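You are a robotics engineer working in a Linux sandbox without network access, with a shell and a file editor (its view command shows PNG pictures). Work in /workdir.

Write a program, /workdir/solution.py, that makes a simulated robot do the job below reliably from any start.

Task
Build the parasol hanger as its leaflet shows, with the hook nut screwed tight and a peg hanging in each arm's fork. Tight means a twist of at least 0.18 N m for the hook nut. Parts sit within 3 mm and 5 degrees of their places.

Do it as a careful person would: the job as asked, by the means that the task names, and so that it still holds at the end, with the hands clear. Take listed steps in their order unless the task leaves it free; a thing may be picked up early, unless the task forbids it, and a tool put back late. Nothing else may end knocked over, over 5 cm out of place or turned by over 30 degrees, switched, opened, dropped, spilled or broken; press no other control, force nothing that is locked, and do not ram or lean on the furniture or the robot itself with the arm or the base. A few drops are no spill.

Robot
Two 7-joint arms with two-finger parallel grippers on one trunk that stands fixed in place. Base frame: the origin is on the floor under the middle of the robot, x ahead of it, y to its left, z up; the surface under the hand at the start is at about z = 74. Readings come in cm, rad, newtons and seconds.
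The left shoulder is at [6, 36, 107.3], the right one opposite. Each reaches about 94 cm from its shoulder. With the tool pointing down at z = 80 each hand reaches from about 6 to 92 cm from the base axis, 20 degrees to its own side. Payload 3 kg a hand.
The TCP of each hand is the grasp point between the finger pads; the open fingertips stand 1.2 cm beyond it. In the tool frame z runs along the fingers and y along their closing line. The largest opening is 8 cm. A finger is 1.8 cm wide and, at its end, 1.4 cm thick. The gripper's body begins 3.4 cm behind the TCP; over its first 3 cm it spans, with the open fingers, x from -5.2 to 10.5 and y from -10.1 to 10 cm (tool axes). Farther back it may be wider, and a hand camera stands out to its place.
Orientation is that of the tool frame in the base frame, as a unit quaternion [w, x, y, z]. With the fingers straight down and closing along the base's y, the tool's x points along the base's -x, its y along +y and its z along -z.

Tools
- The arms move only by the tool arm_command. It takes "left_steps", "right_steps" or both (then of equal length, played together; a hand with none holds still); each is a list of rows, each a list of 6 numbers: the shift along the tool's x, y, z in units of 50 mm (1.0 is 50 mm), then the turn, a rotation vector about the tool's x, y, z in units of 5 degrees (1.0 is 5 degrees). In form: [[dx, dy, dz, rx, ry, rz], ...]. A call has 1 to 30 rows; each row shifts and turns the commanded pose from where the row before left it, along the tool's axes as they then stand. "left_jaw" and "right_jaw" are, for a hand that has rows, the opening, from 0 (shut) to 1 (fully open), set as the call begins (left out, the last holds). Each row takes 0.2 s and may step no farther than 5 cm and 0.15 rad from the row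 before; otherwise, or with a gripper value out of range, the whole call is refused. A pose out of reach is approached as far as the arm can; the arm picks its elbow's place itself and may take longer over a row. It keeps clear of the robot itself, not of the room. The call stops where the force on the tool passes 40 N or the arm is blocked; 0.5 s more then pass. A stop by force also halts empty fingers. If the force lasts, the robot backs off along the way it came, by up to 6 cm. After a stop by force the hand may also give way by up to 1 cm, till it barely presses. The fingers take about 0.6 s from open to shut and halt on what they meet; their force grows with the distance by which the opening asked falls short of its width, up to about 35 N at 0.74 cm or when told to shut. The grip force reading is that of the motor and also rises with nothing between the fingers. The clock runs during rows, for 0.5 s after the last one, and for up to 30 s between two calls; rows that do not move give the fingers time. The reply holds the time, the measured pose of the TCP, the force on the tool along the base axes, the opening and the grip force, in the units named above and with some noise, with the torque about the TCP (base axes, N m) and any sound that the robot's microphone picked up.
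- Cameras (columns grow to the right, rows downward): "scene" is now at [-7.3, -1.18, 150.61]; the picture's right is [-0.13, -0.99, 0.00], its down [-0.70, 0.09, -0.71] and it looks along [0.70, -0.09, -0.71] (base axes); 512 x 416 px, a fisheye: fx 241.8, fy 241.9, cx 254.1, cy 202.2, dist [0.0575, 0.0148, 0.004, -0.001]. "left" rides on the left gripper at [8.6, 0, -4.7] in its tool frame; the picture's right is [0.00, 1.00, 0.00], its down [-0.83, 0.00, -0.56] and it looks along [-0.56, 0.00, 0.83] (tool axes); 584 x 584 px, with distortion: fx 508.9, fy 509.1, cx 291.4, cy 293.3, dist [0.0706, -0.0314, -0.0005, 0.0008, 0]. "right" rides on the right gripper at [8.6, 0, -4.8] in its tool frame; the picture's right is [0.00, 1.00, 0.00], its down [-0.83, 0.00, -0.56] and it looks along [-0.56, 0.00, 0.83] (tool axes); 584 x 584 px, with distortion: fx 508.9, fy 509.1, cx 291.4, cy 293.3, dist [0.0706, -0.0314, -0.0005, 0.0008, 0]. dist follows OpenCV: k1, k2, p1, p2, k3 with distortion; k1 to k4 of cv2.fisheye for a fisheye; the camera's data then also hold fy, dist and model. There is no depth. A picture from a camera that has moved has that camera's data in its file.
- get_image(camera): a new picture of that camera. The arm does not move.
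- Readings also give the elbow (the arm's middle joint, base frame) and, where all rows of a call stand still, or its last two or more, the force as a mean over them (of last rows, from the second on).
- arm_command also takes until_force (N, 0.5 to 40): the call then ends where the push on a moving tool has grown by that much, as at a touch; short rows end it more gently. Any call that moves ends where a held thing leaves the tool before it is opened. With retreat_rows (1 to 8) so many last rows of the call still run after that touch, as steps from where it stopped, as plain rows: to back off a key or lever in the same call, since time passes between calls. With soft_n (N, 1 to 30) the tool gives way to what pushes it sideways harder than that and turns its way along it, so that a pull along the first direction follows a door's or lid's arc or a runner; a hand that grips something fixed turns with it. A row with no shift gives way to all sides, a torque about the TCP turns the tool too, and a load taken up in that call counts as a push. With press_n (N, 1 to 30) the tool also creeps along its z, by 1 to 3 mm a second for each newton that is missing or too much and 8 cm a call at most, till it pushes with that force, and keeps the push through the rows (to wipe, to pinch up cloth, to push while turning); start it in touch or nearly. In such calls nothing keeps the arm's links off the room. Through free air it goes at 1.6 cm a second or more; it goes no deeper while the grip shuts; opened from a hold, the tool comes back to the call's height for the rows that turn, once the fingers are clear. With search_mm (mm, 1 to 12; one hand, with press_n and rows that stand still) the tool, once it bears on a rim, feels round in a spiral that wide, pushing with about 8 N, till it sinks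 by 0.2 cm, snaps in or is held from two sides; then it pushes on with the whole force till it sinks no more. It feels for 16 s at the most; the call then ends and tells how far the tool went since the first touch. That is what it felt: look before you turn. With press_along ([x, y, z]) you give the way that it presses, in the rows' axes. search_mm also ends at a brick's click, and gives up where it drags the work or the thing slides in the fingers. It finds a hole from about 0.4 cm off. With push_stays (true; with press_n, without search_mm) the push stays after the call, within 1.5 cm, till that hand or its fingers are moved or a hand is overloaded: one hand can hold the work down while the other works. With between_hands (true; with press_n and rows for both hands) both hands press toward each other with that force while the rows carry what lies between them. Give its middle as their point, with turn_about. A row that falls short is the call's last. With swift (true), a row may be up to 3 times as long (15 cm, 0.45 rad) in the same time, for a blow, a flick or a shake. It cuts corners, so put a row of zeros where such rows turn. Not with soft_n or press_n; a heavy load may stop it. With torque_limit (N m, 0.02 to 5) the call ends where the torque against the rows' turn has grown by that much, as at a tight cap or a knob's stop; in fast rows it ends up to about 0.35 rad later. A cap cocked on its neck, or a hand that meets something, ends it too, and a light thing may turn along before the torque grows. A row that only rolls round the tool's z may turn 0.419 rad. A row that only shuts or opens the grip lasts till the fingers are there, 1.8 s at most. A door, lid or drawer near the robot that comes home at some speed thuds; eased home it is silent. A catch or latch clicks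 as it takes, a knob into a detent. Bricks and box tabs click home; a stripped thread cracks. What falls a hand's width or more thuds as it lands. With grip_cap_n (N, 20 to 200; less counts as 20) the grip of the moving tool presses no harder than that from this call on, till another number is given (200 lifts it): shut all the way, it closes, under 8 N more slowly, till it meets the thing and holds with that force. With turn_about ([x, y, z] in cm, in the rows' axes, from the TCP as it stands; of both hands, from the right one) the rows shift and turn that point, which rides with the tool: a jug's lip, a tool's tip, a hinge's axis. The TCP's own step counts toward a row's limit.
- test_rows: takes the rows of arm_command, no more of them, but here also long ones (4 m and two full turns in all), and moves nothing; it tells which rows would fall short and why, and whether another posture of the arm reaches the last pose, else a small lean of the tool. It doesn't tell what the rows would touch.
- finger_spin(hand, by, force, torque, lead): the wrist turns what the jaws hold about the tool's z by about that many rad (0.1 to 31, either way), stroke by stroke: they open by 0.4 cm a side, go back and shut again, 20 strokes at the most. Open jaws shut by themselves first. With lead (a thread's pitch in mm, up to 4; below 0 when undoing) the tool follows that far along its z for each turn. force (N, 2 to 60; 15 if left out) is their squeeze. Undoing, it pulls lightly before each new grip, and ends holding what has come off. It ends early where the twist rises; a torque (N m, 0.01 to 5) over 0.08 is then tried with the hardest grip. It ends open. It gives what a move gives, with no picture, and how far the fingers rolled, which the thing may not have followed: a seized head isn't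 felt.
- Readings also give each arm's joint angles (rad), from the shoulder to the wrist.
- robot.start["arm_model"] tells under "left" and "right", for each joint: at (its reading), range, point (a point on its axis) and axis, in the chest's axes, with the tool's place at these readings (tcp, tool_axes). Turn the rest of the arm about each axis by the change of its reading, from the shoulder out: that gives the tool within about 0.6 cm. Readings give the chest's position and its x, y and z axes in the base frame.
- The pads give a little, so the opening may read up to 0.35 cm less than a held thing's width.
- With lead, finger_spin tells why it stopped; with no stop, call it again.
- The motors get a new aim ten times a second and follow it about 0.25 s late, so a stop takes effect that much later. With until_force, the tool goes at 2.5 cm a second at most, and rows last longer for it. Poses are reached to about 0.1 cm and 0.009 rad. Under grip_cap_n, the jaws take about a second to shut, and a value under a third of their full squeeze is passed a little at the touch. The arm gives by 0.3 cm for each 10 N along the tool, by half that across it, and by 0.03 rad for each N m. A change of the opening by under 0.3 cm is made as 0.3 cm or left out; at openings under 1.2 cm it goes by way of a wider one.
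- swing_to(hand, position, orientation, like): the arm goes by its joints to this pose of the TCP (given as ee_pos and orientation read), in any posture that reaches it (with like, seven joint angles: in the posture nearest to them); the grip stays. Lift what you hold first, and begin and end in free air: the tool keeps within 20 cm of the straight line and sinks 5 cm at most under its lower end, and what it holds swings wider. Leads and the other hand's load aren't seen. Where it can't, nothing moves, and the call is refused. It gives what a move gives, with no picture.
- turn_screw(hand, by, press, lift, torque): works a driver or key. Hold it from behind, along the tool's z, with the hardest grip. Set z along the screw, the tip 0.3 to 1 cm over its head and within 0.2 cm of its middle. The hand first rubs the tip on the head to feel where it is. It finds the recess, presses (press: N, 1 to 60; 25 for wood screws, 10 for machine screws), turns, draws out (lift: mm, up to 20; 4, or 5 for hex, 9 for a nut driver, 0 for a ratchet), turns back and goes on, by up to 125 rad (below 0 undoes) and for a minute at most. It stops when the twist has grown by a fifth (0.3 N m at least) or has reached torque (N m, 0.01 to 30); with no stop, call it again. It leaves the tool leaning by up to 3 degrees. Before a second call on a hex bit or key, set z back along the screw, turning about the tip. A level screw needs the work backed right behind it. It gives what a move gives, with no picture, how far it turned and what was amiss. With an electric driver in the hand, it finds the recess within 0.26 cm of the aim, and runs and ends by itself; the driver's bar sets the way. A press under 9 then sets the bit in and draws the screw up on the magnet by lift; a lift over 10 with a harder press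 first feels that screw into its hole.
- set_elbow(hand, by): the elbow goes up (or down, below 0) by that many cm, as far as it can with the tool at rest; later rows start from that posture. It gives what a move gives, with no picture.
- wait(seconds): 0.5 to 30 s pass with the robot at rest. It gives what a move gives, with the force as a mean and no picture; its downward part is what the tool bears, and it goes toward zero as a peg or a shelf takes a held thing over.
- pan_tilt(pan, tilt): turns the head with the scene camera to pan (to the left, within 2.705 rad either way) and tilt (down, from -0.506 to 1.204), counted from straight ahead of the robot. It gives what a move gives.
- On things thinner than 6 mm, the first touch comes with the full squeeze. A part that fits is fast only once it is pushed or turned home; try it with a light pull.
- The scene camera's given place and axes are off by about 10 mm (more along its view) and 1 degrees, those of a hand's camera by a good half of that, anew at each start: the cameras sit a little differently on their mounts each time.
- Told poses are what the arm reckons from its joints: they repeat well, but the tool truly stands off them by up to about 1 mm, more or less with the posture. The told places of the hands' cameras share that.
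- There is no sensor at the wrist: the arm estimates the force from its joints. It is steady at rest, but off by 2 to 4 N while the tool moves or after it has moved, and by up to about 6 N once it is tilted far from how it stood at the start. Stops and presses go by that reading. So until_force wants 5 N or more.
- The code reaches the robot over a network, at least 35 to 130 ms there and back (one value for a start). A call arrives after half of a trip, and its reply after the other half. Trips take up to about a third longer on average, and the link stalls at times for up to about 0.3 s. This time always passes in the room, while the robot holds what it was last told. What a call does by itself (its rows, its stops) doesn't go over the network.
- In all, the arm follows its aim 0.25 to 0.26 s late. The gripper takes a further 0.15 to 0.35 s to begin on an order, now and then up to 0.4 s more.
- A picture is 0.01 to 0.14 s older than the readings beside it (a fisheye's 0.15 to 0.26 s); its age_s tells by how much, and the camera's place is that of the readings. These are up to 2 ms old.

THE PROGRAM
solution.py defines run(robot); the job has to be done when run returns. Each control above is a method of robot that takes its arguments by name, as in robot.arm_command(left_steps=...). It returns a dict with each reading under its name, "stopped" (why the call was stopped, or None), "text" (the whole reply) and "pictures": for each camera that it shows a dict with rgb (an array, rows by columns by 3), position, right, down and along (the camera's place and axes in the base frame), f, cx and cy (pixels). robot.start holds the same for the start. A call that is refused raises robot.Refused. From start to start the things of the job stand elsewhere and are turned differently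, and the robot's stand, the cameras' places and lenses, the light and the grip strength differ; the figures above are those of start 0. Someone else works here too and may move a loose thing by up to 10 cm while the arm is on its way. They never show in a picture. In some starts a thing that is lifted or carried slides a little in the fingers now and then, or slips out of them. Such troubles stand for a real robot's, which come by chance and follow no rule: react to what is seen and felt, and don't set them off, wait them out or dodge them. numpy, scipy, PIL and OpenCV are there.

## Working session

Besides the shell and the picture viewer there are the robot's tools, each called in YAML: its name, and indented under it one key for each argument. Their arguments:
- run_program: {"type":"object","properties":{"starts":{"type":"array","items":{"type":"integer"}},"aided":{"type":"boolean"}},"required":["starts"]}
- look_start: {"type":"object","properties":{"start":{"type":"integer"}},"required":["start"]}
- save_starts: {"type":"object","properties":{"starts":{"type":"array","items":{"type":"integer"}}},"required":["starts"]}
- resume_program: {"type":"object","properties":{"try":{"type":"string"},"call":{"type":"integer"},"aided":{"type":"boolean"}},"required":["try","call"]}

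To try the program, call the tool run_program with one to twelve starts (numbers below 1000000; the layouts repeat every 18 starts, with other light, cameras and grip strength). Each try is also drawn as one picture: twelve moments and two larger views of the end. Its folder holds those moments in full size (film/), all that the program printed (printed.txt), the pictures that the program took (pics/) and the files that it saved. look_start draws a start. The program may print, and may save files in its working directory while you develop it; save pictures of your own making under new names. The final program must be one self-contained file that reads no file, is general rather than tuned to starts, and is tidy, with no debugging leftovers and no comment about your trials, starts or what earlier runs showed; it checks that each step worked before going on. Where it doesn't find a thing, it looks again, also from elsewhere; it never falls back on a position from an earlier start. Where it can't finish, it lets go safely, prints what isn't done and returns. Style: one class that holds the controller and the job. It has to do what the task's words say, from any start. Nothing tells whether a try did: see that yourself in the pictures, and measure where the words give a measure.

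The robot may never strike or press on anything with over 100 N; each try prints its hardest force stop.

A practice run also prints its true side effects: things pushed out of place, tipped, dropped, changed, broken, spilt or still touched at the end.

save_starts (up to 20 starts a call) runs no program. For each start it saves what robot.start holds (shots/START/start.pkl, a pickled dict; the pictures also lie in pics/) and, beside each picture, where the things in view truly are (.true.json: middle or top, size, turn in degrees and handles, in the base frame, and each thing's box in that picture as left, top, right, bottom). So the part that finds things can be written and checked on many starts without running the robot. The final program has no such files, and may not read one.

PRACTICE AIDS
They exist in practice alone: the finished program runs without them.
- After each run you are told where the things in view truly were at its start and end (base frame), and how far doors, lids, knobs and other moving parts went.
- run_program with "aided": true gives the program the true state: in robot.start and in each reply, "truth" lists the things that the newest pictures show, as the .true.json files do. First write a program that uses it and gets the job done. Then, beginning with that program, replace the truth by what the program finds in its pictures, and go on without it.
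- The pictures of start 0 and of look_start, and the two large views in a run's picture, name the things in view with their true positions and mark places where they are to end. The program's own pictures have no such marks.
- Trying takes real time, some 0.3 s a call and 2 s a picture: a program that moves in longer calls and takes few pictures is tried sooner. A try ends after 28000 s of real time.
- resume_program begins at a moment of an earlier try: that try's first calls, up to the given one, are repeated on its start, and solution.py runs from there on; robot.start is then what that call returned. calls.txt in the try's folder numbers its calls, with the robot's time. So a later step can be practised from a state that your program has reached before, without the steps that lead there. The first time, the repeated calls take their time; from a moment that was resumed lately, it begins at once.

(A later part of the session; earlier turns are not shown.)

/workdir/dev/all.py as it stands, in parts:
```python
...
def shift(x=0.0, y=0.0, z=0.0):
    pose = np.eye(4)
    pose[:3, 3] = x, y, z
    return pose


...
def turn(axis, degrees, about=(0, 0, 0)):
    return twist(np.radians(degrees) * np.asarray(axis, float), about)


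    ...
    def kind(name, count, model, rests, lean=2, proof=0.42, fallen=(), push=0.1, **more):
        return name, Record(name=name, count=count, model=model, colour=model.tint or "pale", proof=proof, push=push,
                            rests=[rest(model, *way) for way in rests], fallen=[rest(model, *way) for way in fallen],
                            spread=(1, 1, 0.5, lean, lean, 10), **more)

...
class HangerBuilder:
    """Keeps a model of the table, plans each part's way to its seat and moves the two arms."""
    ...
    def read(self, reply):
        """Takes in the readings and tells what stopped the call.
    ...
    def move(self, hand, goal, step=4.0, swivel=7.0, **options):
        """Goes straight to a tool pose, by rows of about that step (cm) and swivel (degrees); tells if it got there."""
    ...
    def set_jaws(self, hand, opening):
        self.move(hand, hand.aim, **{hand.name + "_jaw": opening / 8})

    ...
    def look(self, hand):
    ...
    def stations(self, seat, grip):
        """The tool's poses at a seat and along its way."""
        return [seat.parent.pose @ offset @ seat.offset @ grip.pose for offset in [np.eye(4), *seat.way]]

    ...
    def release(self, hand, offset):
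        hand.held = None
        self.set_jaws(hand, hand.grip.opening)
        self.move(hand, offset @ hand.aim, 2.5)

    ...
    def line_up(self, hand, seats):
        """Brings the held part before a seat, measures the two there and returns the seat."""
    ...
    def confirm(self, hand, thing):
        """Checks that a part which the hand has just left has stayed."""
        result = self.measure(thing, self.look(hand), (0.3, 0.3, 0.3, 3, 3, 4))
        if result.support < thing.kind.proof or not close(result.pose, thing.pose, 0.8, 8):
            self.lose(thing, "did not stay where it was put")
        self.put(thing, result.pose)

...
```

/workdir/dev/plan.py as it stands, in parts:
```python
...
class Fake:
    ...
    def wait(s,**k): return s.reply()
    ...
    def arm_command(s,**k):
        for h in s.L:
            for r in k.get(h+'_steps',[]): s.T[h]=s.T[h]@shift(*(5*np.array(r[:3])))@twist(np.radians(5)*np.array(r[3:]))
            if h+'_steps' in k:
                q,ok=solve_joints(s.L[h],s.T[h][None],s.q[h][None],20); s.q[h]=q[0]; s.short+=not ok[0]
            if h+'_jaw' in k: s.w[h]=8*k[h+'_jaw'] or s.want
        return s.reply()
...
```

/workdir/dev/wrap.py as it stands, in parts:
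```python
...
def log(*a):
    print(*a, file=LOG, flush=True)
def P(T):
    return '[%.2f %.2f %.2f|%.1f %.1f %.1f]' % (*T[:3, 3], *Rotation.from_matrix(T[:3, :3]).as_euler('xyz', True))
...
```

```bash
cd /workdir; cat src/30_vision.py src/35_search.py
```

```text
# ---------------------------------------------------------------- pictures

PAD_CORNER = (1.31, 0.78, 0.665)    # the outer corner of a pad's dark side face, from the TCP of the shut hand


def make_view(picture, camera, hidden=()):
    """A picture ready for measuring; camera is its pose and hidden lists (model, pose) before it."""
    rgb = cv2.GaussianBlur(picture["rgb"].astype(np.float32), (0, 0), 0.7)
    red, green, blue = cv2.split(rgb)
    total = red + green + blue + 30
    grain = np.median(np.abs(green - cv2.GaussianBlur(green, (0, 0), 1.5))[::3, ::3])
    tints = {"blue": np.clip((np.minimum(blue, 1.4 * green) - red) / total / 0.1 - 0.3, 0, 1),
             "pink": np.clip((red + blue - 2 * green) / total / 0.1 - 0.9, 0, 1) * (red > blue)}
    tints["pale"] = (np.clip(1.3 - (red - blue) / total / 0.16, 0, 1) * np.clip(total / 40 - 3.2, 0, 1)
                     * (1 - tints["blue"]) * (1 - tints["pink"]))
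    return Record(rgb=rgb, tints=tints, faint=1.2 + 5 * grain, camera=camera, hidden=list(hidden),
                  lens=np.array([[picture["f"], 0, picture["cx"]], [0, picture["fy"], picture["cy"]], [0, 0, 1]]),
                  dist=np.asarray(picture["dist"], float), size=np.array(rgb.shape[1::-1]))


def project(view, points):
    """The pixels of points and their depths along the view."""
    local = apply(inv(view.camera), points)
    x, y = np.clip(local[:, :2] / np.maximum(local[:, 2:], 1e-3), -1.2, 1.2).T
    k1, k2, p1, p2, k3 = view.dist
    r2 = x * x + y * y
    gain = 1 + r2 * (k1 + r2 * (k2 + r2 * k3))
    bent = np.column_stack([x * gain + 2 * p1 * x * y + p2 * (r2 + 2 * x * x),
                            y * gain + 2 * p2 * x * y + p1 * (r2 + 2 * y * y)])
    return bent * view.lens.diagonal()[:2] + view.lens[:2, 2], local[:, 2]


def sight_lines(view, pixels):
    """The directions of pixels in the camera's own axes, scaled to a depth of 1."""
    flat = cv2.undistortPoints(np.asarray(pixels, float).reshape(-1, 1, 2), view.lens, view.dist)[:, 0]
    return np.column_stack([flat, np.ones(len(flat))])


def on_plane(view, pixels, height):
    """Where the sight lines through pixels meet the level plane at that height."""
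    rays = sight_lines(view, pixels) @ view.camera[:3, :3].T
    return view.camera[:3, 3] + rays * (height - view.camera[2, 3]) / np.minimum(rays[:, 2:], -1e-3)


def in_picture(view, pixels, depths, border=4):
    return (depths > 1) & np.all((pixels > border) & (pixels < view.size - 1 - border), axis=1)


def pick_values(image, pixels):
    flat = np.asarray(pixels, np.float32).reshape(len(pixels), -1, 2)
    values = cv2.remap(image, flat[..., 0], flat[..., 1], cv2.INTER_LINEAR, borderMode=cv2.BORDER_REPLICATE)
    return values.reshape(np.shape(pixels)[:-1] + image.shape[2:])


def unhidden(view, points, others=()):
    """Which points no finger and none of the other (model, pose) pairs hides from the camera."""
    free = np.ones(len(points), bool)
    eye = view.camera[:3, 3]
    for model, pose in [(m, view.camera @ p) for m, p in view.hidden] + list(others):
        back = inv(pose)
        way, middle = unit(points - eye), apply(pose, model.middle) - eye
        near = np.flatnonzero(free & (norm(np.cross(way, middle), axis=1) < model.radius))
        if len(near):
            free[near] = first_hit(model, apply(back, eye), apply(back, points[near])) > 0.998
    return free


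def outline(view, model, pose, others=(), spacing=3.0):
    """The points on a model's edges that a view shows, or None if there are hardly any."""
    eye = apply(inv(pose), view.camera[:3, 3])
    sight = unit(eye - model.point)
    face1, face2 = np.sum(sight * model.n1, axis=1), np.sum(sight * model.n2, axis=1)
    index = np.flatnonzero((face1 * face2 < 0) | (model.sharp & (face1 > 0) & (face2 > 0)))
    points = apply(pose, model.point[index])
    pixels, depths = project(view, points)
    along = project(view, apply(pose, model.point[index] + 0.01 * model.tangent[index]))[0] - pixels
    keep = np.flatnonzero(in_picture(view, pixels, depths) & (norm(along, axis=1) * depths > 1.0))
    keep = keep[first_hit(model, eye, model.point[index[keep]]) > 0.998]
    cells = np.floor(pixels[keep] / spacing) @ (1, 4096)
    keep = keep[np.unique(cells, return_index=True)[1]]
    keep = keep[unhidden(view, points[keep], others)]
    if len(keep) < 6:
        return None
    index, pixels, depths = index[keep], pixels[keep], depths[keep]
    normal = unit(along[keep] @ [[0, 1], [-1, 0]])
    bulge = project(view, apply(pose, model.point[index] + 0.01 * (model.n1 + model.n2)[index]))[0] - pixels
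    normal *= np.where(np.sum(bulge * normal, axis=1) < 0, -1, 1)[:, None]
    beside = points[keep] + (normal @ view.camera[:3, :2].T) * depths[:, None] * 3 / view.lens[0, 0]
    rim = np.isinf(first_hit(model, eye, apply(inv(pose), beside)))
    return Record(point=model.point[index], pixel=pixels, normal=normal, rim=rim)


def edge_peaks(view, line, reach, tint):
    """Offsets along each outline point's normal at which the picture has an edge, and their merits."""
    steps = np.arange(-reach - 2, reach + 2.1, 0.5)
    grid = line.pixel[:, None] + steps[:, None] * line.normal[:, None]
    side = line.normal[:, None] @ [[0, 1], [-1, 0]]
    strips = np.stack([pick_values(view.rgb, grid + k * side) for k in (-2, -0.7, 0.7, 2)])
    slopes = strips[:, :, 2:] - strips[:, :, :-2]
    mean = slopes.mean(axis=0)
    strength = norm(mean, axis=-1)
    before, here, after = strength[:, 2:-4], strength[:, 3:-3], strength[:, 4:-2]
    offsets = steps[4:-4] + 0.25 * np.clip((after - before) / np.maximum(2 * here - before - after, 1e-6), -1, 1)
    aligned = np.clip(1.5 - 1.5 * norm(slopes - mean, axis=-1).mean(axis=0)[:, 3:-3] / (here + 1e-6), 0, 1)
    merit = ((here >= before) & (here > after)) * aligned * here ** 2 / (here ** 2 + (2 * view.faint) ** 2)
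    if tint:
        colour = pick_values(view.tints[tint], grid)
        inside, outside = colour[:, :-8], colour[:, 8:]
        merit *= 0.05 + 0.95 * np.where(line.rim[:, None], inside * (1 - 0.7 * outside), np.maximum(inside, outside))
    return offsets, merit


def fit(views, model, guess, spread, others=(), reach=10, axes=None, pivot=None, spacing=3.0):
    """Lays a model onto the edges in views.

    spread holds how far the guess may be off: three shifts (cm) of the pivot and three turns
    (degrees), along axes (the base's if left out). Returns the pose, the share of the outline that
    the pictures support, the number of outline points and the covariance in the terms of spread.
    """
    axes = np.eye(3) if axes is None else axes[:3, :3]
    centre = apply(guess, model.middle if pivot is None else pivot)
    prior = np.diag(1 / np.r_[spread[:3], np.radians(spread[3:])] ** 2)
    state, pose, normal_matrix = np.zeros(6), guess, prior
    widths = [w for w in (24, 14, 8, 4.5) if w < reach] + [2.5, 1.5]
    for width in [reach] + widths + [None]:
        seen = []
        for view in views:
            line = outline(view, model, pose, others, spacing * (1 if (width or 0) < 5 else 1.7))
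            if line is not None:
                seen.append((view, line, *edge_peaks(view, line, max(width or 0, 2.5), model.tint)))
        if not seen:
            return Record(pose=guess, support=0.0, count=0, covariance=inv(prior))
        if width is None:
            break
        for _ in range(4):
            normal_matrix, gradient = prior.copy(), -prior @ state
            for view, line, offsets, merit in seen:
                points = apply(pose, line.point)
                pixels, depths = project(view, points)
                at = np.sum((pixels - line.pixel) * line.normal, axis=1)[:, None]
                chance = merit * np.exp(-0.5 * ((offsets - at) / (0.45 * width)) ** 2)
                total = chance.sum(axis=1)
                error = np.sum(chance * (offsets - at), axis=1) / (total + 1e-9)
                weight = total / (total + 0.25) / max(1.0, 0.35 * width) ** 2 * min(1, 80 / len(total))
                flat = apply(inv(view.camera), points)[:, :2] / depths[:, None]
                pull = np.column_stack([line.normal, -np.sum(line.normal * flat, axis=1)])
                pull = pull @ view.camera[:3, :3].T * (view.lens[0, 0] / depths[:, None])
                jacobian = np.hstack([pull @ axes, np.cross(points - centre - axes @ state[:3], pull) @ axes])
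                normal_matrix += jacobian.T @ (weight[:, None] * jacobian)
                gradient += jacobian.T @ (weight * error)
            state += np.linalg.solve(normal_matrix, gradient)
            pose = shift(*(axes @ state[:3])) @ twist(axes @ state[3:], centre) @ guess
    hits = [(merit * (np.abs(offsets) < 1.1)).max(axis=1) for _, _, offsets, merit in seen]
    return Record(pose=pose, support=np.concatenate(hits).mean(), count=sum(map(len, hits)),
                  covariance=inv(normal_matrix))


def doubled(x, y):
    """Directions with their angles doubled, so that opposite ones agree and crossing ones cancel."""
    return np.stack([x * x - y * y, 2 * x * y], axis=-1)


def alignments(view, model, guess, others, reach):
    """The guess, shifted across a view by up to reach (cm) to where its outline runs along edges."""
    line = outline(view, model, guess, others, 8)
    if line is None:
        return []
    dx, dy = cv2.Sobel(view.rgb, -1, 1, 0) / 4, cv2.Sobel(view.rgb, -1, 0, 1) / 4
    edges = cv2.GaussianBlur(doubled(dx, dy).sum(axis=2), (0, 0), 1.5)
    edges /= cv2.GaussianBlur((dx * dx + dy * dy).sum(axis=2), (0, 0), 1.5)[..., None] + (2 * view.faint) ** 2
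    if model.tint:
        edges *= cv2.dilate(view.tints[model.tint], np.ones((9, 9)))[..., None]
    scale = view.lens[0, 0] / np.mean(project(view, apply(guess, line.point))[1])
    steps = np.arange(-reach * scale, reach * scale, 2)
    shifts = np.stack(np.meshgrid(steps, steps), axis=-1)
    score = sum(pick_values(edges, pixel + shifts) @ way for pixel, way in zip(line.pixel, doubled(*line.normal.T)))
    peaks = score == cv2.dilate(score, np.ones((7, 7)))
    return [shift(*(view.camera[:3, :2] @ offset / scale)) @ guess for offset in shifts[peaks][np.argsort(-score[peaks])[:3]]]


def finger_model(width):
    """The two fingers as the hand's camera sees them, in the tool's frame."""
    y = width / 2
    return solid(mirrored(np.vstack([box((-1.35, 1.35), (y, y + 1.3), (0.7,)), box((-1.35, 1.35), (y, y + 1.4), (-0.7,)),
                                     box((-0.9, 0.9), (y, y + 1.3), (1.1,))]), Y)
                 + mirrored(np.vstack([box((-1.35, 1.35), (y, y + 1.4), (-0.7,)), box((-1.35, 1.35), (y, y + 3), (-3.4,))]), Y))


def pad_offset(view, width):
    """Where the finger pads seem to be, for a view whose camera is given in the tool's frame."""
    x, y, z = PAD_CORNER
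    model = solid(mirrored(box((x - 0.3, x), (width / 2, width / 2 + y), (z - 1.41, z)), Y))
    keep = np.all(np.abs(model.point + (0, 0, 2)) > (x - 0.01, width / 2 + 0.25, z + 0.75), axis=1)
    for name in ("point", "tangent", "n1", "n2", "sharp"):
        setattr(model, name, getattr(model, name)[keep])
    grey = np.log(cv2.GaussianBlur(view.rgb.sum(axis=2), (0, 0), 2) + 30)
    offsets = np.mgrid[-1.8:1.81:0.1, -1.8:1.81:0.1, -3:3.01:0.2].reshape(3, -1).T @ view.camera[:3, :3].T
    contrast = np.zeros(len(offsets))
    for point, outward in zip(model.point[:24], unit((model.n1 + model.n2) * (0, 1, 1))):
        outside, inside = (pick_values(grey, project(view, point + step * outward + offsets)[0].reshape(37, -1, 2))
                           for step in (0.12, -0.12))
        contrast += np.clip(outside - inside, -1, 0.7).ravel()
    return fit([view], model, shift(*offsets[contrast.argmax()]), (0.3, 0.3, 0.3, 0.01, 0.01, 0.01), reach=8)


# ---------------------------------------------------------------- finding things on the table

CELL = 0.3
GROUND = np.moveaxis(np.mgrid[20:106:CELL, -70:70:CELL], 0, -1)    # the part of the table within the arms' reach


def rest(model, tilt, step=15, period=360, mark=None):
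    """A way to lie on the table, with the mark that shows it from above at each heading."""
    mark = [apply(tilt, piece) for piece in mark or model.pieces]
    low, high = np.vstack(mark).min(axis=0), np.vstack(mark).max(axis=0)
    middle, floor = (low + high) / 2, apply(tilt, model.corners)[:, 2].min()
    half = int((norm(high[:2] - low[:2]) / 2 + 2) / CELL)
    headings, stencils = np.arange(0, period, step), []
    for angle in headings:
        blank = np.ones((2 * half + 1,) * 2, np.uint8)
        for piece in mark:
            cells = apply(turn(Z, angle), piece - middle)[:, 1::-1] / CELL + half
            cv2.fillConvexPoly(blank, cv2.convexHull(np.int32(16 * cells)), 0, shift=4)
        away = cv2.distanceTransform(blank, cv2.DIST_L2, 3) * CELL
        inside, halo = away == 0, (away > 0.55) & (away < 1.6)
        stencils.append(np.float32(inside / inside.sum() - halo / halo.sum()))
    return Record(pose=shift(-middle[0], -middle[1], -floor) @ tilt, height=middle[2] - floor,
                  headings=headings, stencils=stencils)


def plan_view(views, images, weights, height):
    """The weighted mean of images, one for each view, as seen from above on a level plane."""
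    points = np.column_stack([GROUND.reshape(-1, 2), np.full(GROUND.size // 2, height)])
    total, sum_of_weights = np.zeros(GROUND.shape[:2], np.float32), 1e-3
    for view, image, weight in zip(views, images, weights):
        pixels, depths = project(view, points)
        seen = in_picture(view, pixels, depths).reshape(total.shape)
        pixels = pixels.reshape(GROUND.shape)
        weight = seen * pick_values(weight, pixels / 4)
        total += weight * pick_values(cv2.GaussianBlur(image, (0, 0), 1), pixels)
        sum_of_weights = sum_of_weights + weight
    nearby = cv2.GaussianBlur(total, (0, 0), 10) / cv2.GaussianBlur(sum_of_weights, (0, 0), 10)
    return (total + 0.1 * nearby) / (sum_of_weights + 0.1), sum_of_weights > 0.5


def open_ground(view, table, others):
    """A quarter-size mask of where a view shows neither the fingers nor those other things."""
    pixels = np.mgrid[:view.size[0]:4, :view.size[1]:4].T
    free = unhidden(view, on_plane(view, pixels.reshape(-1, 2), table), others).reshape(pixels.shape[:2])
    return cv2.erode(np.float32(free), np.ones((3, 3)))


def best_views(views, point, count):
    """The views that have a point nearest to their middle."""
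    offsets = [angle_between(point - view.camera[:3, 3], view.camera[:3, 2]) for view in views]
    return [views[i] for i in np.argsort(offsets)[:count] if offsets[i] < 40]


def search(views, kind, rests, count, table, known):
    """The poses of up to count things of a kind that rest in those ways, besides the known things."""
    others = [(thing.kind.model, thing.pose) for thing in known]
    alike = [pair for pair, thing in zip(others, known) if kind.colour in (thing.kind.colour, "pale") or thing.kind.name == "leaflet"]
    masks = [open_ground(view, table, alike) for view in views]
    tries, scores = [], []
    for way in rests:
        colour, seen = plan_view(views, [view.tints[kind.colour] for view in views], masks, table + way.height)
        tries += [(way, angle) for angle in way.headings]
        scores += [seen * cv2.filter2D(colour, -1, stencil, borderType=cv2.BORDER_REPLICATE) for stencil in way.stencils]
    scores = np.array(scores)
    peaks, found = scores.max(axis=0), []
    for _ in range(2 * count + 8):
        cell = np.unravel_index(peaks.argmax(), peaks.shape)
        sure = [result.peak for result in found if result.support > 1.3 * kind.proof]
        if peaks[cell] < (0.75 * min(sure) if len(sure) >= count else 0.12):
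            break
        near = tuple(slice(max(c - 8, 0), c + 9) for c in cell)
        local, spots = scores[:, near[0], near[1]].reshape(len(tries), -1), GROUND[near].reshape(-1, 2)
        best, guesses = local.max(axis=1), []
        for i in np.argsort(-best):
            way, angle = tries[i]
            rivals = [(a, score) for w, a, score, _ in guesses if w is way]
            if best[i] > 0.4 * peaks[cell] and all(abs(a - angle) > 14 and best[i] > 0.75 * score for a, score in rivals):
                guesses.append((way, angle, best[i], shift(*spots[local[i].argmax()], table) @ turn(Z, angle) @ way.pose))
        chosen = best_views(views, np.r_[GROUND[cell], table + guesses[0][0].height], 4)
        rough = [fit(chosen[:2], kind.model, guess, kind.spread, others, spacing=5) for *_, guess in guesses]
        rough.sort(key=lambda result: -result.support)
        result = max((fit(chosen, kind.model, result.pose, kind.spread, others, reach=6) for result in rough[:3]),
                     key=lambda result: result.support)
        taken = np.r_[GROUND[cell], table][None]
        if result.support > kind.proof and result.count > 40:
            taken = np.vstack([taken, apply(result.pose, kind.model.skin)])
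            if all(overlap(kind.model, result.pose, earlier.pose) < 0.25 for earlier in found):
                result.peak = peaks[cell]
                found.append(result)
                others.append((kind.model, result.pose))
        peaks[cKDTree(taken[:, :2]).query(GROUND, distance_upper_bound=2)[0] < 2] = 0
    return [result.pose for result in sorted(found, key=lambda result: -result.support)[:count]]


def find_leaflet(views, model, table):
    """The leaflet's pose, from the long pale edge on which it stands, or None."""
    masks = [open_ground(view, table, ()) for view in views]
    pale = plan_view(views, [view.tints["pale"] for view in views], masks, table)[0]
    best, guess = 0.3, None
    for angle in range(-40, 41, 4):
        depth, across = np.moveaxis(np.mgrid[-80:81, -80:81].T.swapaxes(0, 1) * CELL @ turn(Z, angle)[:2, :2], -1, 0)
        sheet = (depth > 0) & (depth < 4) & (np.abs(across) < 21)
        border = (depth > -3) & (depth < 4) & (np.abs(across) < 25) & ~sheet
        score = cv2.filter2D(pale, -1, np.float32(sheet / sheet.sum() - border / border.sum()), borderType=cv2.BORDER_CONSTANT)
        if score.max() > best:
            best, guess = score.max(), shift(*GROUND.reshape(-1, 2)[score.argmax()], table) @ turn(Z, angle)
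    return guess if guess is None else fit(views, model, guess, (1, 1, 0.02, 0.02, 0.02, 3), reach=14, spacing=6).pose


def overlap(model, pose, other):
    """The share of a model's skin at one pose that lies on or in the same model at another."""
    return np.mean(depth_in(model, apply(inv(other) @ pose, model.skin[::3])) > -0.3)
```

```bash
cd /workdir; cat src/38_kinds.py src/40_limbs.py src/45_room.py; cat dev/wrap.py dev/extra.py dev/build.sh
```

```text
# ---------------------------------------------------------------- what is known of each kind of thing

LEANS = (0, -12, 12, 24, 36)    # degrees about the closing line; above 0 the camera rises
SKEWS = list(product((0, -15, 15, -30, 30), (0, -8, 8, -15, 15, -22, 22)))


def level(step, period=360):
    return [turn(Z, angle)[:3, 0] for angle in range(0, period, step)]


def grips(tips, approach, closings, width, leans=LEANS, cost=0.0):
    """Ways to hold a part, as tool poses in its frame; tips is where the fingertips end.

    entry is the pose in which the fingers shut, and pose the one in which they then hold the part.
    """
    result = []
    for closing, lean in product(closings, leans):
        sin, cos = np.sin(np.radians(abs(lean))), np.cos(np.radians(lean))
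        dip = max(0.9 * sin + 1.2 * cos, 1.35 * sin + 0.7 * cos)
        pose = frame(tips, np.column_stack([np.cross(closing, approach), closing, approach])) @ shift(z=-dip) @ turn(Y, lean)
        result.append(Record(pose=pose, entry=pose, width=width, opening=min(width + 1.8, 8), cost=cost + (lean / 20) ** 2))
    return result


def carrying_grips(thing, table, skews=((0, 0),)):
    """Ways to lift a thing by its handles from above, however it lies.

    A skew is a yaw and a roll (degrees) of the closing line off the handle's own. The fingers then
    turn the thing as they shut, which lets the wide hand into tight places.
    """
    up, result = thing.pose[2, :3], []
    for point, closings, width, deepest in thing.kind.handles:
        closings = np.vstack([closings, np.negative(closings)])
        slopes = np.abs(closings @ up)
        for closing, (yaw, roll) in product(closings[slopes < min(slopes.min() + 0.02, 0.4)], skews):
            line = apply(turn(up, yaw) @ turn(unit(np.cross(up, closing)), roll), closing)
            nearest = closings[(closings @ line).argmax()]
            mismatch = angle_between(line, nearest)
            opening = min(width + 1.6 + mismatch / 20, 8)
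            depth = min(deepest, apply(thing.pose, point)[2] - table - 0.2 - (opening / 2 + 1.4) * abs(line @ up))
            approach = unit(line * (line @ up) - up)
            for grip in grips(point + depth * approach, approach, [line], width, (0, 12, 24, 36, 48), 0.5 + mismatch / 5):
                grip.pose = turn(unit(np.cross(line, nearest)), mismatch, point) @ grip.entry
                grip.opening = opening
                if depth > 0.1 and hand_room(apply(inv(grip.entry), thing.kind.model.skin), opening) > 0:
                    result.append(grip)
    return result


def make_kinds():
    """For each kind: its model, how it lies, how it is held, and its seats in the parent part.

    A seat's way lists the offsets from it through which the part comes, the last being the one
    at which the camera measures the part against its parent.
    """
    def kind(name, count, model, rests, lean=2, proof=0.42, fallen=(), push=0.1, **more):
        return name, Record(name=name, count=count, model=model, colour=model.tint or "pale", proof=proof, push=push,
                            rests=[rest(model, *way) for way in rests], fallen=[rest(model, *way) for way in fallen],
                            spread=(1, 1, 0.5, lean, lean, 10), **more)

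    def turned(seat, step):
        return [seat @ turn(Z, angle) for angle in range(0, 360, step)]

    def above(*heights):
        return [shift(z=height) for height in heights]

    upright = np.eye(4)
    post, peg, nut = post_model(), peg_model(), nut_model()
    return dict([
        kind("leaflet", 1, leaflet_model(), []),
        kind("foot", 1, foot_model(), [(upright, 15, 90, [lathe((8, 0.9))])], 0.3),
        kind("arm", 8, arm_model(), [(turn(X, roll), 6) for roll in (0, 94, -94, 180)], 6, 0.36,
             grips=grips((4, 0, 0.95), -Z, [Y], 0.6) + grips((6, 0, 0.95), -Z, [Y], 0.6, cost=1),
             handles=[((x, 0, 1.45), [Y], 0.6, 0.5) for x in (2.2, 4.5, 7, 9.3)]
             + [((0.3, 0, 1.45), [Y], 1.03, 0.5), ((12, 0, 1.85), [Y], 1.58, 0.9)]
             + [((x, 0, 1.02), [Z], 1.96, 1) for x in (2, 5.5, 8.6)],
             twins=[], parent="hub", way=above(2.35, 3.4), push=0.05,
             seats=[[turn(Z, angle) @ shift(1.5, 0, 0.32)] for angle in range(0, 360, 45)]),
        kind("nut", 1, nut, [(turn(X, 99.3) @ turn(Z, -8),), (turn(X, 99.3) @ turn(Z, 188),), (upright, 30, 360, nut.pieces[:1])], 6,
             grips=grips((0, 0, 4.8), -Z, [Y, -Y], 0.66, [0]),
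             handles=[((0, 0, 0.85), level(3, 180), 3.0, 1), ((0, 0, 6), [Y], 0.66, 1.2)]
             + [((0, 0, 5.14), [turn(Y, angle)[:3, 0]], 3.8, 1) for angle in range(-45, 46, 15)],
             twins=[turn(Z, 180)], parent="disc", way=above(1.5, 4), seats=[turned(shift(z=0.88), 30)]),
        kind("peg", 8, peg, [(upright, 30, 180, peg.pieces[:1])], 3, 0.3, [(turn(X, 90),), (turn(Y, 86),)],
             grips=grips((0, 0, 6.5), -Z, level(30), 1.5, (0, 20, 40, 55)),
             handles=[((0, 0, 1.3), [X], 1.48, 1), ((0, 0, 1.3), [Y], 1.2, 1)],
             twins=[turn(Z, angle) for angle in (45, 90, 135)], parent="arm", push=-0.1,
             way=[shift(z=0.65), shift(2.3, 0, 0.65), shift(3.3, 0, 4)], seats=[turned(shift(12.72, 0, -4.35), 180)]),
        kind("disc", 1, disc_model(), [(upright, 1, 1)], proof=0.5,
             grips=grips((0, 0, 0.2), -Z, level(30), 5.8), handles=[((0, 0, 0.44), level(10, 180), 5.8, 0.3)],
             twins=[], parent="hub", way=above(2.35, 5.5), seats=[turned(shift(z=2.4), 45)]),
        kind("hub", 1, hub_model(), [(upright, 15, 90, [lathe((2.8, 2))]), (turn(X, 180), 15, 90, [lathe((2.9, 0))])],
             grips=grips((0, 0, 0.55), -Z, level(45), 5.42), handles=[((0, 0, 1.3), level(45, 180), 5.65, 0.7)],
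             twins=[turn(Z, 45)], parent="post", way=above(4.8, 7.5), seats=[turned(shift(z=13.8), 90)]),
        kind("post", 1, post, [(upright, 30, 90, post.pieces[:1])], 1, fallen=[(turn(X, 86), 6)],
             grips=grips((0, 0, 13.95), -Z, level(90), 1.4), handles=[((0, 0, 7), [X, Y], 1.4, 1)],
             twins=[turn(Z, 45)], parent="foot", way=above(4.35, 6), seats=[turned(shift(z=1.15), 90)]),
    ])


# ---------------------------------------------------------------- the robot's arms

STRAIGHT_ELBOW = 0.5    # rad: the elbow's reading when the arm is stretched out


def make_limb(model, chest):
    """An arm's joints in the base frame, from the robot's description of them."""
    axes = unit(np.array(model["axis"]) @ chest[:3, :3].T)
    low, high = np.transpose(model["range"])
    low[3] = max(low[3], STRAIGHT_ELBOW)
    return Record(at=np.array(model["at"]), low=low, high=high, axes=axes, points=apply(chest, model["point"]),
                  skews=np.cross(np.eye(3), axes[:, None]),
                  tool=chest @ frame(model["tcp"], np.transpose(model["tool_axes"])))


def forward(limb, joints):
    """Tool poses, joint places and joint axes for rows of joint angles."""
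    angle = (np.atleast_2d(joints) - limb.at)[..., None, None]
    turns = np.eye(3) + np.sin(angle) * limb.skews + (1 - np.cos(angle)) * (limb.skews @ limb.skews)
    steps = np.tile(np.eye(4), turns.shape[:2] + (1, 1))
    steps[..., :3, :3] = turns
    steps[..., :3, 3] = limb.points - np.einsum("nkij,kj->nki", turns, limb.points)
    for k in range(1, 7):
        steps[:, k] = steps[:, k - 1] @ steps[:, k]
    points = np.einsum("nkij,kj->nki", steps[..., :3, :3], limb.points) + steps[..., :3, 3]
    return steps[:, 6] @ limb.tool, points, np.einsum("nkij,kj->nki", steps[..., :3, :3], limb.axes)


def strain(limb, joints):
    """How awkward postures are, and the slope of that: joints near their stops, an elbow swung out."""
    room_low, room_high = joints - limb.low, limb.high - joints
    near_low, near_high = np.maximum(0.5 - room_low, 0), np.maximum(0.5 - room_high, 0)
    swung = joints * (0, 0, 0.5, 0, 0.15, 0, 0)
    return np.sum(8 * (near_low ** 2 + near_high ** 2) + swung * joints, axis=-1), 16 * (near_high - near_low) + 2 * swung


def solve_joints(limb, tools, seeds, rounds=40):
    """Joint angles that reach the tool poses from the seeds, and whether they do."""
    joints = np.array(seeds, float)
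    for left in range(rounds, -1, -1):
        now, points, axes = forward(limb, joints)
        error = np.hstack([(tools[:, :3, 3] - now[:, :3, 3]) / 40,
                           Rotation.from_matrix(tools[:, :3, :3] @ now[:, :3, :3].swapaxes(1, 2)).as_rotvec()])
        if not left:
            return joints, norm(error, axis=1) < 0.002
        effects = np.concatenate([np.cross(axes, now[:, None, :3, 3] - points) / 40, axes], axis=2)
        jacobian = effects.swapaxes(1, 2)
        effects = effects * np.clip(np.minimum(joints - limb.low, limb.high - joints) / 0.4, 0, 1)[..., None] ** 2
        ease = np.clip(-0.12 * strain(limb, joints)[1], -0.1, 0.1) * (left > 6)
        wanted = error[..., None] - jacobian @ ease[..., None]
        step = ease + (effects @ np.linalg.solve(jacobian @ effects + 0.0005 * np.eye(6), wanted))[..., 0]
        step /= np.maximum(np.abs(step).max(axis=1, keepdims=True) / 0.5, 1)
        joints = np.clip(joints + step, limb.low + 0.08, limb.high - 0.08)


def postures(limb, tools):
    """The least awkward elbow-up posture for each tool pose and its strain, infinite out of reach."""
    tools = np.asarray(tools)
    seeds = np.tile((0.0, 0.4, 0.0, 1.6, 0.0, 1.1, 0.0), (3, len(tools), 1))
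    wrists = tools[:, :3, 3] - 20 * tools[:, :3, 2] - limb.points[0]
    seeds[..., 0] = np.arctan2(wrists[:, 1], wrists[:, 0]) * limb.axes[0, 2]
    seeds[..., 6] = limb.low[6] + np.array([[0.15], [0.5], [0.85]]) * (limb.high - limb.low)[6]
    joints, reached = solve_joints(limb, np.tile(tools, (3, 1, 1)), seeds.reshape(-1, 7))
    cost = np.where(reached, strain(limb, joints)[0], np.inf).reshape(3, -1)
    return joints.reshape(3, -1, 7)[cost.argmin(axis=0), np.arange(len(tools))], cost.min(axis=0)


# ---------------------------------------------------------------- keeping clear

BODY = np.array([((-2.1, -10.2, -6.4), (2.1, 10.2, -3.4)), ((-3.2, -10.4, -11), (3.2, 10.4, -6.4)),
                 ((-3.2, -8.7, -14.5), (3.2, 8.7, -11)), ((-5.2, -1.6, -8), (0, 1.6, -4.3)),
                 ((7, -1.7, -7.5), (10.6, 1.7, -3.4)), ((2, -1.3, -10), (8, 1.3, -5.5)), ((-4.2, -4.2, -29), (4.2, 4.2, -10.5))])
FINGER = np.array([((-0.9, 0, 0.7), (0.9, 1.4, 1.2)), ((-1.35, 0, -0.7), (1.35, 1.45, 0.7)),
                   ((-1.35, 0, -3.4), (1.35, 2.6, -0.7))])
FOREARM = np.array([(0, 0, 5.5), (0, 8, 5.5), (0.2, 8, 4.5), (0.4, 7, 5), (0.6, 3, 6.5), (0.8, 0, 6.5), (1, 0, 7)])
HOLDER_HEIGHT = 3.6    # the tallest of the parts' holders, which are seen only as edges on the table


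def fill(boxes, step):
    return np.vstack([box(*(np.linspace(low, high, int((high - low) / step) + 2) for low, high in limits.T)) for limits in boxes])


BODY_POINTS, FINGER_POINTS = fill(BODY, 1.5), fill(FINGER, 0.5)


def finger_points(opening):
    return np.vstack(mirrored(FINGER_POINTS + (0, opening / 2, 0), Y))


def hand_points(opening):
    return np.vstack([BODY_POINTS, finger_points(opening)])


def distance_to(boxes, points):
    outside = np.maximum(np.maximum(boxes[:, 0] - points[:, None], points[:, None] - boxes[:, 1]), 0)
    return np.sqrt(np.einsum("nki,nki->nk", outside, outside).min(initial=1e4))


def hand_room(points, opening):
    """The room to spare between a hand and points in its tool frame; below 0 they are too near."""
    beside = np.column_stack([points[:, 0], np.abs(points[:, 1]) - opening / 2, points[:, 2]])
    return min(distance_to(BODY, points) - 0.35, 3 * distance_to(FINGER, beside[points[:, 2] > -6]) - 0.75)


def cells_under(points):
    return tuple(np.clip(np.int32((points[:, :2] - GROUND[0, 0]) / CELL + 0.5), 0, np.array(GROUND.shape[:2]) - 1).T)


def distance_map(points):
    """For each cell of the table, how far it is from the nearest cell under one of the points."""
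    free = np.ones(GROUND.shape[:2], np.uint8)
    free[cells_under(points)] = 0
    return cv2.distanceTransform(free, cv2.DIST_L2, 3) * CELL


def tool_room(scene, tool, opening):
    """The room to spare round a hand."""
    if apply(tool, finger_points(opening))[:, 2].min() < scene.table - 0.15:
        return -1.0
    body = apply(tool, BODY_POINTS)
    room = np.min(body[:, 2] - HOLDER_HEIGHT * (scene.bare[cells_under(body)] < 0.7)) - scene.table - 0.4
    if room < 0:
        return room
    near = scene.tree.data[scene.tree.query_ball_point(apply(tool, (0, 0, -11)), 21, return_sorted=False)]
    near = apply(inv(tool), near)
    return min(2 * room, hand_room(near[np.all(np.abs(near[:, :2] - (2.5, 0)) < (11.5, 13.5), axis=1)], opening), 3)


def limb_room(scene, limb, joints):
    """The room to spare round the forearm, a row of balls, for rows of joint angles."""
    _, points, axes = forward(limb, joints)
    wrist, elbow, side = points[:, 5, None], points[:, 3, None], axes[:, 5, None]
    centres = wrist + FOREARM[:, :1] * (elbow - wrist) + FOREARM[:, 1:2] * side
    gaps = np.minimum(scene.tree.query(centres, distance_upper_bound=12)[0], centres[..., 2] - scene.table - HOLDER_HEIGHT)
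    return np.min(gaps - FOREARM[:, 2], axis=1) - 0.8


def way_costs(scene, limb, ways, openings):
    """What it costs an arm to follow each way, a list of tool poses: infinite if it cannot."""
    ways = np.asarray(ways)
    joints, costs = postures(limb, ways[:, 0])
    least = np.full(len(ways), np.inf)
    for k in range(ways.shape[1]):
        open_ways = np.flatnonzero(np.isfinite(costs))
        if not len(open_ways):
            break
        joints[open_ways], reached = solve_joints(limb, ways[open_ways, k], joints[open_ways], 14 if k else 0)
        room = np.minimum([tool_room(scene, ways[i, k], openings[i]) for i in open_ways], limb_room(scene, limb, joints[open_ways]))
        least[open_ways] = np.minimum(least[open_ways], room)
        costs[open_ways[~reached | (room <= 0)]] = np.inf
    return costs + 1.5 * np.maximum(1.8 - least, 0) ** 2


def backed_off(poses):
    """A way with two more poses, by which the hand comes to its far end."""
    return poses + [poses[-1] @ shift(z=-6), poses[-1] @ shift(z=-12)]


def swing_room(scene, limb, first, last, opening, load):
    """The least room to spare while the joints go straight from first to last with a load of points."""
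    joints = np.linspace(first, last, int(np.abs(last - first).max() / 0.07) + 3)
    tools = forward(limb, joints)[0]
    carried = np.vstack([apply(tool, load) for tool in tools])
    room = min(limb_room(scene, limb, joints).min(), scene.tree.query(carried, distance_upper_bound=9)[0].min() - 0.5,
               carried[:, 2].min() - scene.table - HOLDER_HEIGHT + 0.5)
    for tool in tools:
        if room > 2:
            room = min(room, tool_room(scene, tool, opening))
    return room


def covered(thing, others):
    """Whether another thing lies on this one."""
    skin = apply(thing.pose, thing.kind.model.skin)
    tree = cKDTree(skin[:, :2])
    for other in others:
        points = apply(other.pose, other.kind.model.skin)
        pairs = tree.sparse_distance_matrix(cKDTree(points[:, :2]), 0.3, output_type="ndarray")
        if len(pairs) > 20 and 0.3 < np.mean(points[pairs["j"], 2] - skin[pairs["i"], 2]) < 6:
            return True
    return False


def bare_ground(views, table, known):
    """For each cell of the table, how far it is from edges that no known thing accounts for."""
    edges = []
    for view in views:
        shade = cv2.GaussianBlur(np.log(view.rgb + 10), (0, 0), 1.2)
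        edges.append(np.hypot(cv2.Sobel(shade, -1, 1, 0), cv2.Sobel(shade, -1, 0, 1)).max(axis=2))
    others = [(thing.kind.model, thing.pose) for thing in known]
    masks = [cv2.erode(open_ground(view, table, others), np.ones((3, 3))) for view in views]
    busy = plan_view(views, edges, masks, table)[0]
    seen = plan_view(views, edges, [open_ground(view, table, ()) for view in views], table)[1]
    return cv2.distanceTransform(np.uint8(seen & (busy < 0.25)), cv2.DIST_L2, 3) * CELL




# ================= development wrapper (not part of the final program)
import pickle, time, base64, zlib, traceback, warnings
warnings.simplefilter('ignore')
LOG = None
def log(*a):
    print(*a, file=LOG, flush=True)
def P(T):
    return '[%.2f %.2f %.2f|%.1f %.1f %.1f]' % (*T[:3, 3], *Rotation.from_matrix(T[:3, :3]).as_euler('xyz', True))
class Proxy:
    def __init__(s, r): s.r = r; s.start = r.start; s.Refused = r.Refused; s.n = CALL0; s.pic = 0; s.truth = {}; s.t = 0
    def __getattr__(s, name):
        def f(**k):
            try: r = getattr(s.r, name)(**k)
            except s.r.Refused as e: log('   REFUSED', name, e); raise
            s.n += 1
            for t in r.get('truth') or []: s.truth[t['name'], tuple(t['centre'])] = t
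            if name == 'get_image': s.pic += 1; s.last = r; log('   #%d pic' % s.n, k['camera']); return r
            s.t = r['t']
            h = k.get('hand') or ('left' if 'left_steps' in k else 'right' if 'right_steps' in k else s.h); s.h = h
            o = {a: b for a, b in k.items() if a not in ('hand', 'position', 'orientation', 'like', 'seconds') and 'steps' not in a}
            n = len(k.get(h + '_steps', []))
            extra = [l for l in r['text'].split('\n') if not l.startswith(('t:', 'left_', 'right_', 'chest', 'head', 'truth', 'left joints', 'right joints'))]
            log('   #%d %.1f' % (s.n, r['t']), name[:5], h[0], n or '', o or '', r[h + '_ee_pos'], 'F', r[h + '_force'], 'Tz', r[h + '_ft_torque'][2], 'w', r[h + '_gripper_width'], r['stopped'] or '', ' '.join(extra)[:260],
                'dq %.2f' % np.abs(np.array(k['like']) - r[h + '_joint angles']).max() if 'like' in k else '')
            return r
        return f
def describe(x):
    if isinstance(x, np.ndarray) and x.shape == (4, 4): return P(x)
    if isinstance(x, Record):
        if hasattr(x, 'limb'): return x.name
        if hasattr(x, 'support'): return 'fit%s sup %.2f n%d sd %s' % (P(x.pose), x.support, x.count, np.round(np.sqrt(x.covariance.diagonal()) * [1, 1, 1, 57, 57, 57], 2))
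        if hasattr(x, 'passing'): return 'plan(%s %s %s cost %.1f %s)' % (describe(x.thing), x.hand.name, P(x.grip.pose), x.cost, x.passing and (P(x.passing.grip.pose), P(x.passing.meeting)))
        if hasattr(x, 'lost'): return x.kind.name + P(x.pose)
        if hasattr(x, 'opening'): return 'grip' + P(x.pose)
        if hasattr(x, 'offset'): return 'seat' + P(x.parent.pose @ x.offset)
    if isinstance(x, (list, tuple)): return '(%d)' % len(x)
    if isinstance(x, Record): return ''
    return str(x)[:50]
def traced(name):
    f = getattr(HangerBuilder, name)
    def g(self, *a, **k):
        t = time.process_time()
        if name not in QUIET: log('>', name, *map(describe, a))
        th = a[0].held if name == 'measure_load' else a[0] if a else ''
        before, pose0 = describe(th), getattr(th, 'pose', None)
        r = f(self, *a, **k)
        if name in QUIET and name != 'look': log(' =', name, before, '->', describe(r), '%.1fs' % (time.process_time() - t))
        if name in ('measure', 'measure_load') and DUMP:
            FITS.append(dict(call=self.robot.n, kind=th.kind.name, before=pose0, pose=r.pose, support=r.support, spread=a[2] if name == 'measure' else None,
                             others=[(o.kind.name, o.pose) for o in self.things if o is not th and not o.lost], views=[a[1].serial], held=name != 'measure'))
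        if name == 'take_stock': log('   STOCK table %.2f' % self.table, *[describe(t) + ('*' if t.seat else '') for t in self.things])
        if name == 'look' and DUMP:
            r.serial = len(VIEWS); p = self.robot.last['pictures'][a[0].name]
            VIEWS.append(dict(call=self.robot.n, hand=a[0].name, tool=r.tool, mount=a[0].mount, width=a[0].width, truth=self.robot.last.get('truth'), pic={**p, 'rgb': cv2.imencode('.png', p['rgb'])[1]}))
        return r
    setattr(HangerBuilder, name, g)
FITS, VIEWS, DUMP, MISHAPS = [], [], True, []
QUIET = ('measure', 'measure_load', 'direct_plan', 'passing_plan', 'look', 'line_up')
for _n in QUIET + ('calibrate', 'take_stock', 'put_aside', 'survey', 'grasp', 'release', 'insert', 'set_down', 'add', 'restage', 'screw', 'recover', 'refresh', 'confirm', 'clear_way', 'inspect'):
    if hasattr(HangerBuilder, _n): traced(_n)
def save_state(b):
    class Pk(pickle.Pickler):
        def persistent_id(s, o):
            return o.name if isinstance(o, Record) and hasattr(o, 'rests') else None
    with open('state_%d.pkl' % b.robot.n, 'wb') as f: Pk(f).dump({k: v for k, v in vars(b).items() if k not in ('robot', 'kinds')})
    log('CHECKPOINT', b.robot.n)
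def load_state(b, data):
    import io
    class Up(pickle.Unpickler):
        def persistent_load(s, n): return b.kinds[n]
    vars(b).update(Up(io.BytesIO(data)).load())
def checkpointed(name):
    f = getattr(HangerBuilder, name)
    def g(self, *a, **k):
        save_state(self)
        if STOP and self.robot.t > STOP: raise KeyboardInterrupt
        return f(self, *a, **k)
    setattr(HangerBuilder, name, g)
checkpointed('work')
_print = print
def print(*a, **k):
    if not k: log('!!!', *a); MISHAPS.append(a[0])
    else: _print(*a, **k)
    if not k and len(MISHAPS) > 5 and len(set(MISHAPS[-6:])) <= 2 and STOP: raise KeyboardInterrupt
def run(robot):
    global LOG
    LOG = open('log.txt', 'w'); t0 = time.time()
    try:
        if STATE:
            b = HangerBuilder.__new__(HangerBuilder); b.robot = Proxy(robot); b.kinds = make_kinds()
            load_state(b, zlib.decompress(base64.b64decode(STATE)))
            b.robot.h = 'left'
            for h in b.hands: h.aim = getattr(h, 'aim', np.eye(4))
            b.read(b.robot.wait(seconds=0.5))
            RESUME(b)
        else:
            b = HangerBuilder(Proxy(robot)); b.robot.h = 'left'; MAIN(b)
    except BaseException:
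        log(traceback.format_exc()); _print(traceback.format_exc().strip().split('\n')[-1][:150])
    log('END real %.0f cpu %.0f' % (time.time() - t0, time.process_time()))
    for t in b.things: log('  ', describe(t), t.seat is not None, t.lost)
    pickle.dump(dict(fits=FITS, views=VIEWS), open('dump.pkl', 'wb'))
def MAIN(b): b.build()
def RESUME(b): b.build()
_add=HangerBuilder.add
def _a(self,name):
    if name=='nut': raise KeyboardInterrupt
    _add(self,name)
HangerBuilder.add=_a
#!/bin/bash
# usage: build.sh final | build.sh [STOP_T] [RUN_DIR CALL] ; dev/extra.py is appended when present
cd /workdir
cat src/*.py > solution.py
[ "$1" = final ] && exit
python - "$@" <<'PY'
import sys,base64,zlib,os
a=sys.argv[1:]; stop=float(a[0]) if a else 0
st=base64.b64encode(zlib.compress(open(f'runs/{a[1]}/state_{a[2]}.pkl','rb').read())).decode() if len(a)>2 else ''
open('solution.py','a').write(f'\nSTOP={stop}\nCALL0={a[2] if st else 0}\nSTATE={st!r}\n'+open('dev/wrap.py').read()+(open('dev/extra.py').read() if os.path.exists('dev/extra.py') else ''))
PY
```

```bash
cd /workdir; cat > dev/extra.py <<'EOF'
def roll(b, hand, deg, dz=0.0, swivel=20, **o):
    n = int(abs(deg) / swivel + 0.99)
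    hand.aim = hand.aim @ shift(z=dz) @ turn(Z, deg)
    r = b.robot.arm_command(**{hand.name + '_steps': [[0, 0, dz / 5 / n, 0, 0, deg / 5 / n]] * n}, **o)
    s = b.read(r)
    log('      q7 %.2f' % hand.joints[6], P(hand.pose), r[hand.name + '_ft_torque'])
    return s
_ins = HangerBuilder.insert
def _insert(b, hand, seats):
    thing = hand.held
    if thing.kind.name != 'nut': return _ins(b, hand, seats)
    thing.seat = seat = b.line_up(hand, seats)
    home, *way = b.stations(seat, hand.grip)
    log('HOME', P(home))
    b.move(hand, way[0], 0.4, until_force=8)
    b.move(hand, home, 0.15, until_force=7)
    b.look(hand)
    log('AT', P(hand.pose))
    for k in range(24):
        s = roll(b, hand, 180, press_n=6, torque_limit=0.15)
        r = b.robot.wait(seconds=0.5); log('   static', r[hand.name + '_ft_torque'])
        if s: break
        hand.held = None
        b.set_jaws(hand, 5.2)
        hand.aim = hand.pose
        log('   open', P(hand.pose))
        roll(b, hand, -180)
        if k in (0, 5): b.look(hand)
        b.set_jaws(hand, 0)
    b.look(hand)
    for k in range(3):
        s = roll(b, hand, 12, swivel=1, torque_limit=0.08)
        r = b.robot.wait(seconds=0.5); log('   static', r[hand.name + '_ft_torque'])
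        if abs(r[hand.name + '_ft_torque'][2]) > 0.28: break
    b.look(hand)
    b.release(hand, shift(z=5))
    r = b.robot.wait(seconds=0.5); log('   static free', r[hand.name + '_ft_torque'])
    b.confirm(hand, thing)
    raise KeyboardInterrupt
HangerBuilder.insert = _insert
EOF
dev/build.sh 0 015_start14 590
```

```text
(no output)
```

resume_program:
  try: "runs/015_start14"
  call: 590
  aided: true

```text
start 14: the program ran to its end; ended at 1518 s after 296 calls; force stops 1, the hardest at 40 N; side effects: pa peg5 is still touched; picture: runs/016_start14/film.png
truly, at the start (base frame, cm): parasol post middle [70.4, 7.7, 83.1], turned 153.0 degrees; parasol hub middle [46.0, 1.3, 75.2], turned -1.0 degrees; locking disc middle [73.9, -4.6, 74.4], turned -9.0 degrees; parasol arm middle [39.6, 28.4, 75.1], turned 29.0 degrees; hanging peg middle [69.5, -20.3, 78.6], turned -108.0 degrees; parasol arm middle [33.3, 7.1, 75.1], turned -144.0 degrees; hanging peg middle [68.1, -24.2, 78.6], turned -108.0 degrees; parasol arm middle [49.4, 29.0, 75.8], turned -86.0 degrees; hanging peg middle [66.8, -28.2, 78.6], turned -108.0 degrees; parasol arm middle [58.9, 8.0, 75.1], turned -177.0 degrees; hanging peg middle [65.5, -32.2, 78.6], turned -108.0 degrees; parasol arm middle [35.1, -8.6, 75.1], turned 170.0 degrees; hanging peg middle [73.6, -21.6, 78.6], turned -108.0 degrees; parasol arm middle [38.4, -23.6, 75.1], turned 119.0 degrees; hanging peg middle [72.3, -25.6, 78.6], turned -108.0 degrees; parasol arm middle [55.1, -25.7, 75.9], turned -95.0 degrees
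truly, at the end (base frame, cm): parasol post middle [60.9, -3.9, 84.3], turned 0.0 degrees; parasol hub middle [60.8, -3.9, 90.2], turned -89.0 degrees; locking disc middle [60.8, -3.9, 91.9], turned -124.0 degrees; parasol arm middle [66.7, 2.3, 90.5], turned 46.0 degrees; hanging peg middle [69.5, -20.3, 78.6], turned -108.0 degrees; parasol arm middle [54.6, 2.0, 90.1], turned 136.0 degrees; hanging peg middle [68.1, -24.2, 78.6], turned -108.0 degrees; parasol arm middle [54.8, -10.1, 90.3], turned -134.0 degrees; hanging peg middle [50.5, 5.9, 88.1], turned 136.0 degrees; hanging peg middle [60.6, 10.2, 88.2], turned -86.0 degrees; parasol arm middle [67.0, -9.8, 90.7], turned -44.0 degrees; hanging peg middle [25.0, -50.0, 114.7], turned -84.0 degrees; parasol arm middle [61.0, -12.5, 90.5], turned -89.0 degrees; hanging peg middle [51.0, -14.2, 88.5], turned -141.0 degrees; parasol arm middle [52.2, -4.1, 90.0], turned -179.0 degrees; hanging peg middle [70.6, 6.4, 88.8], turned -134.0 degrees
```

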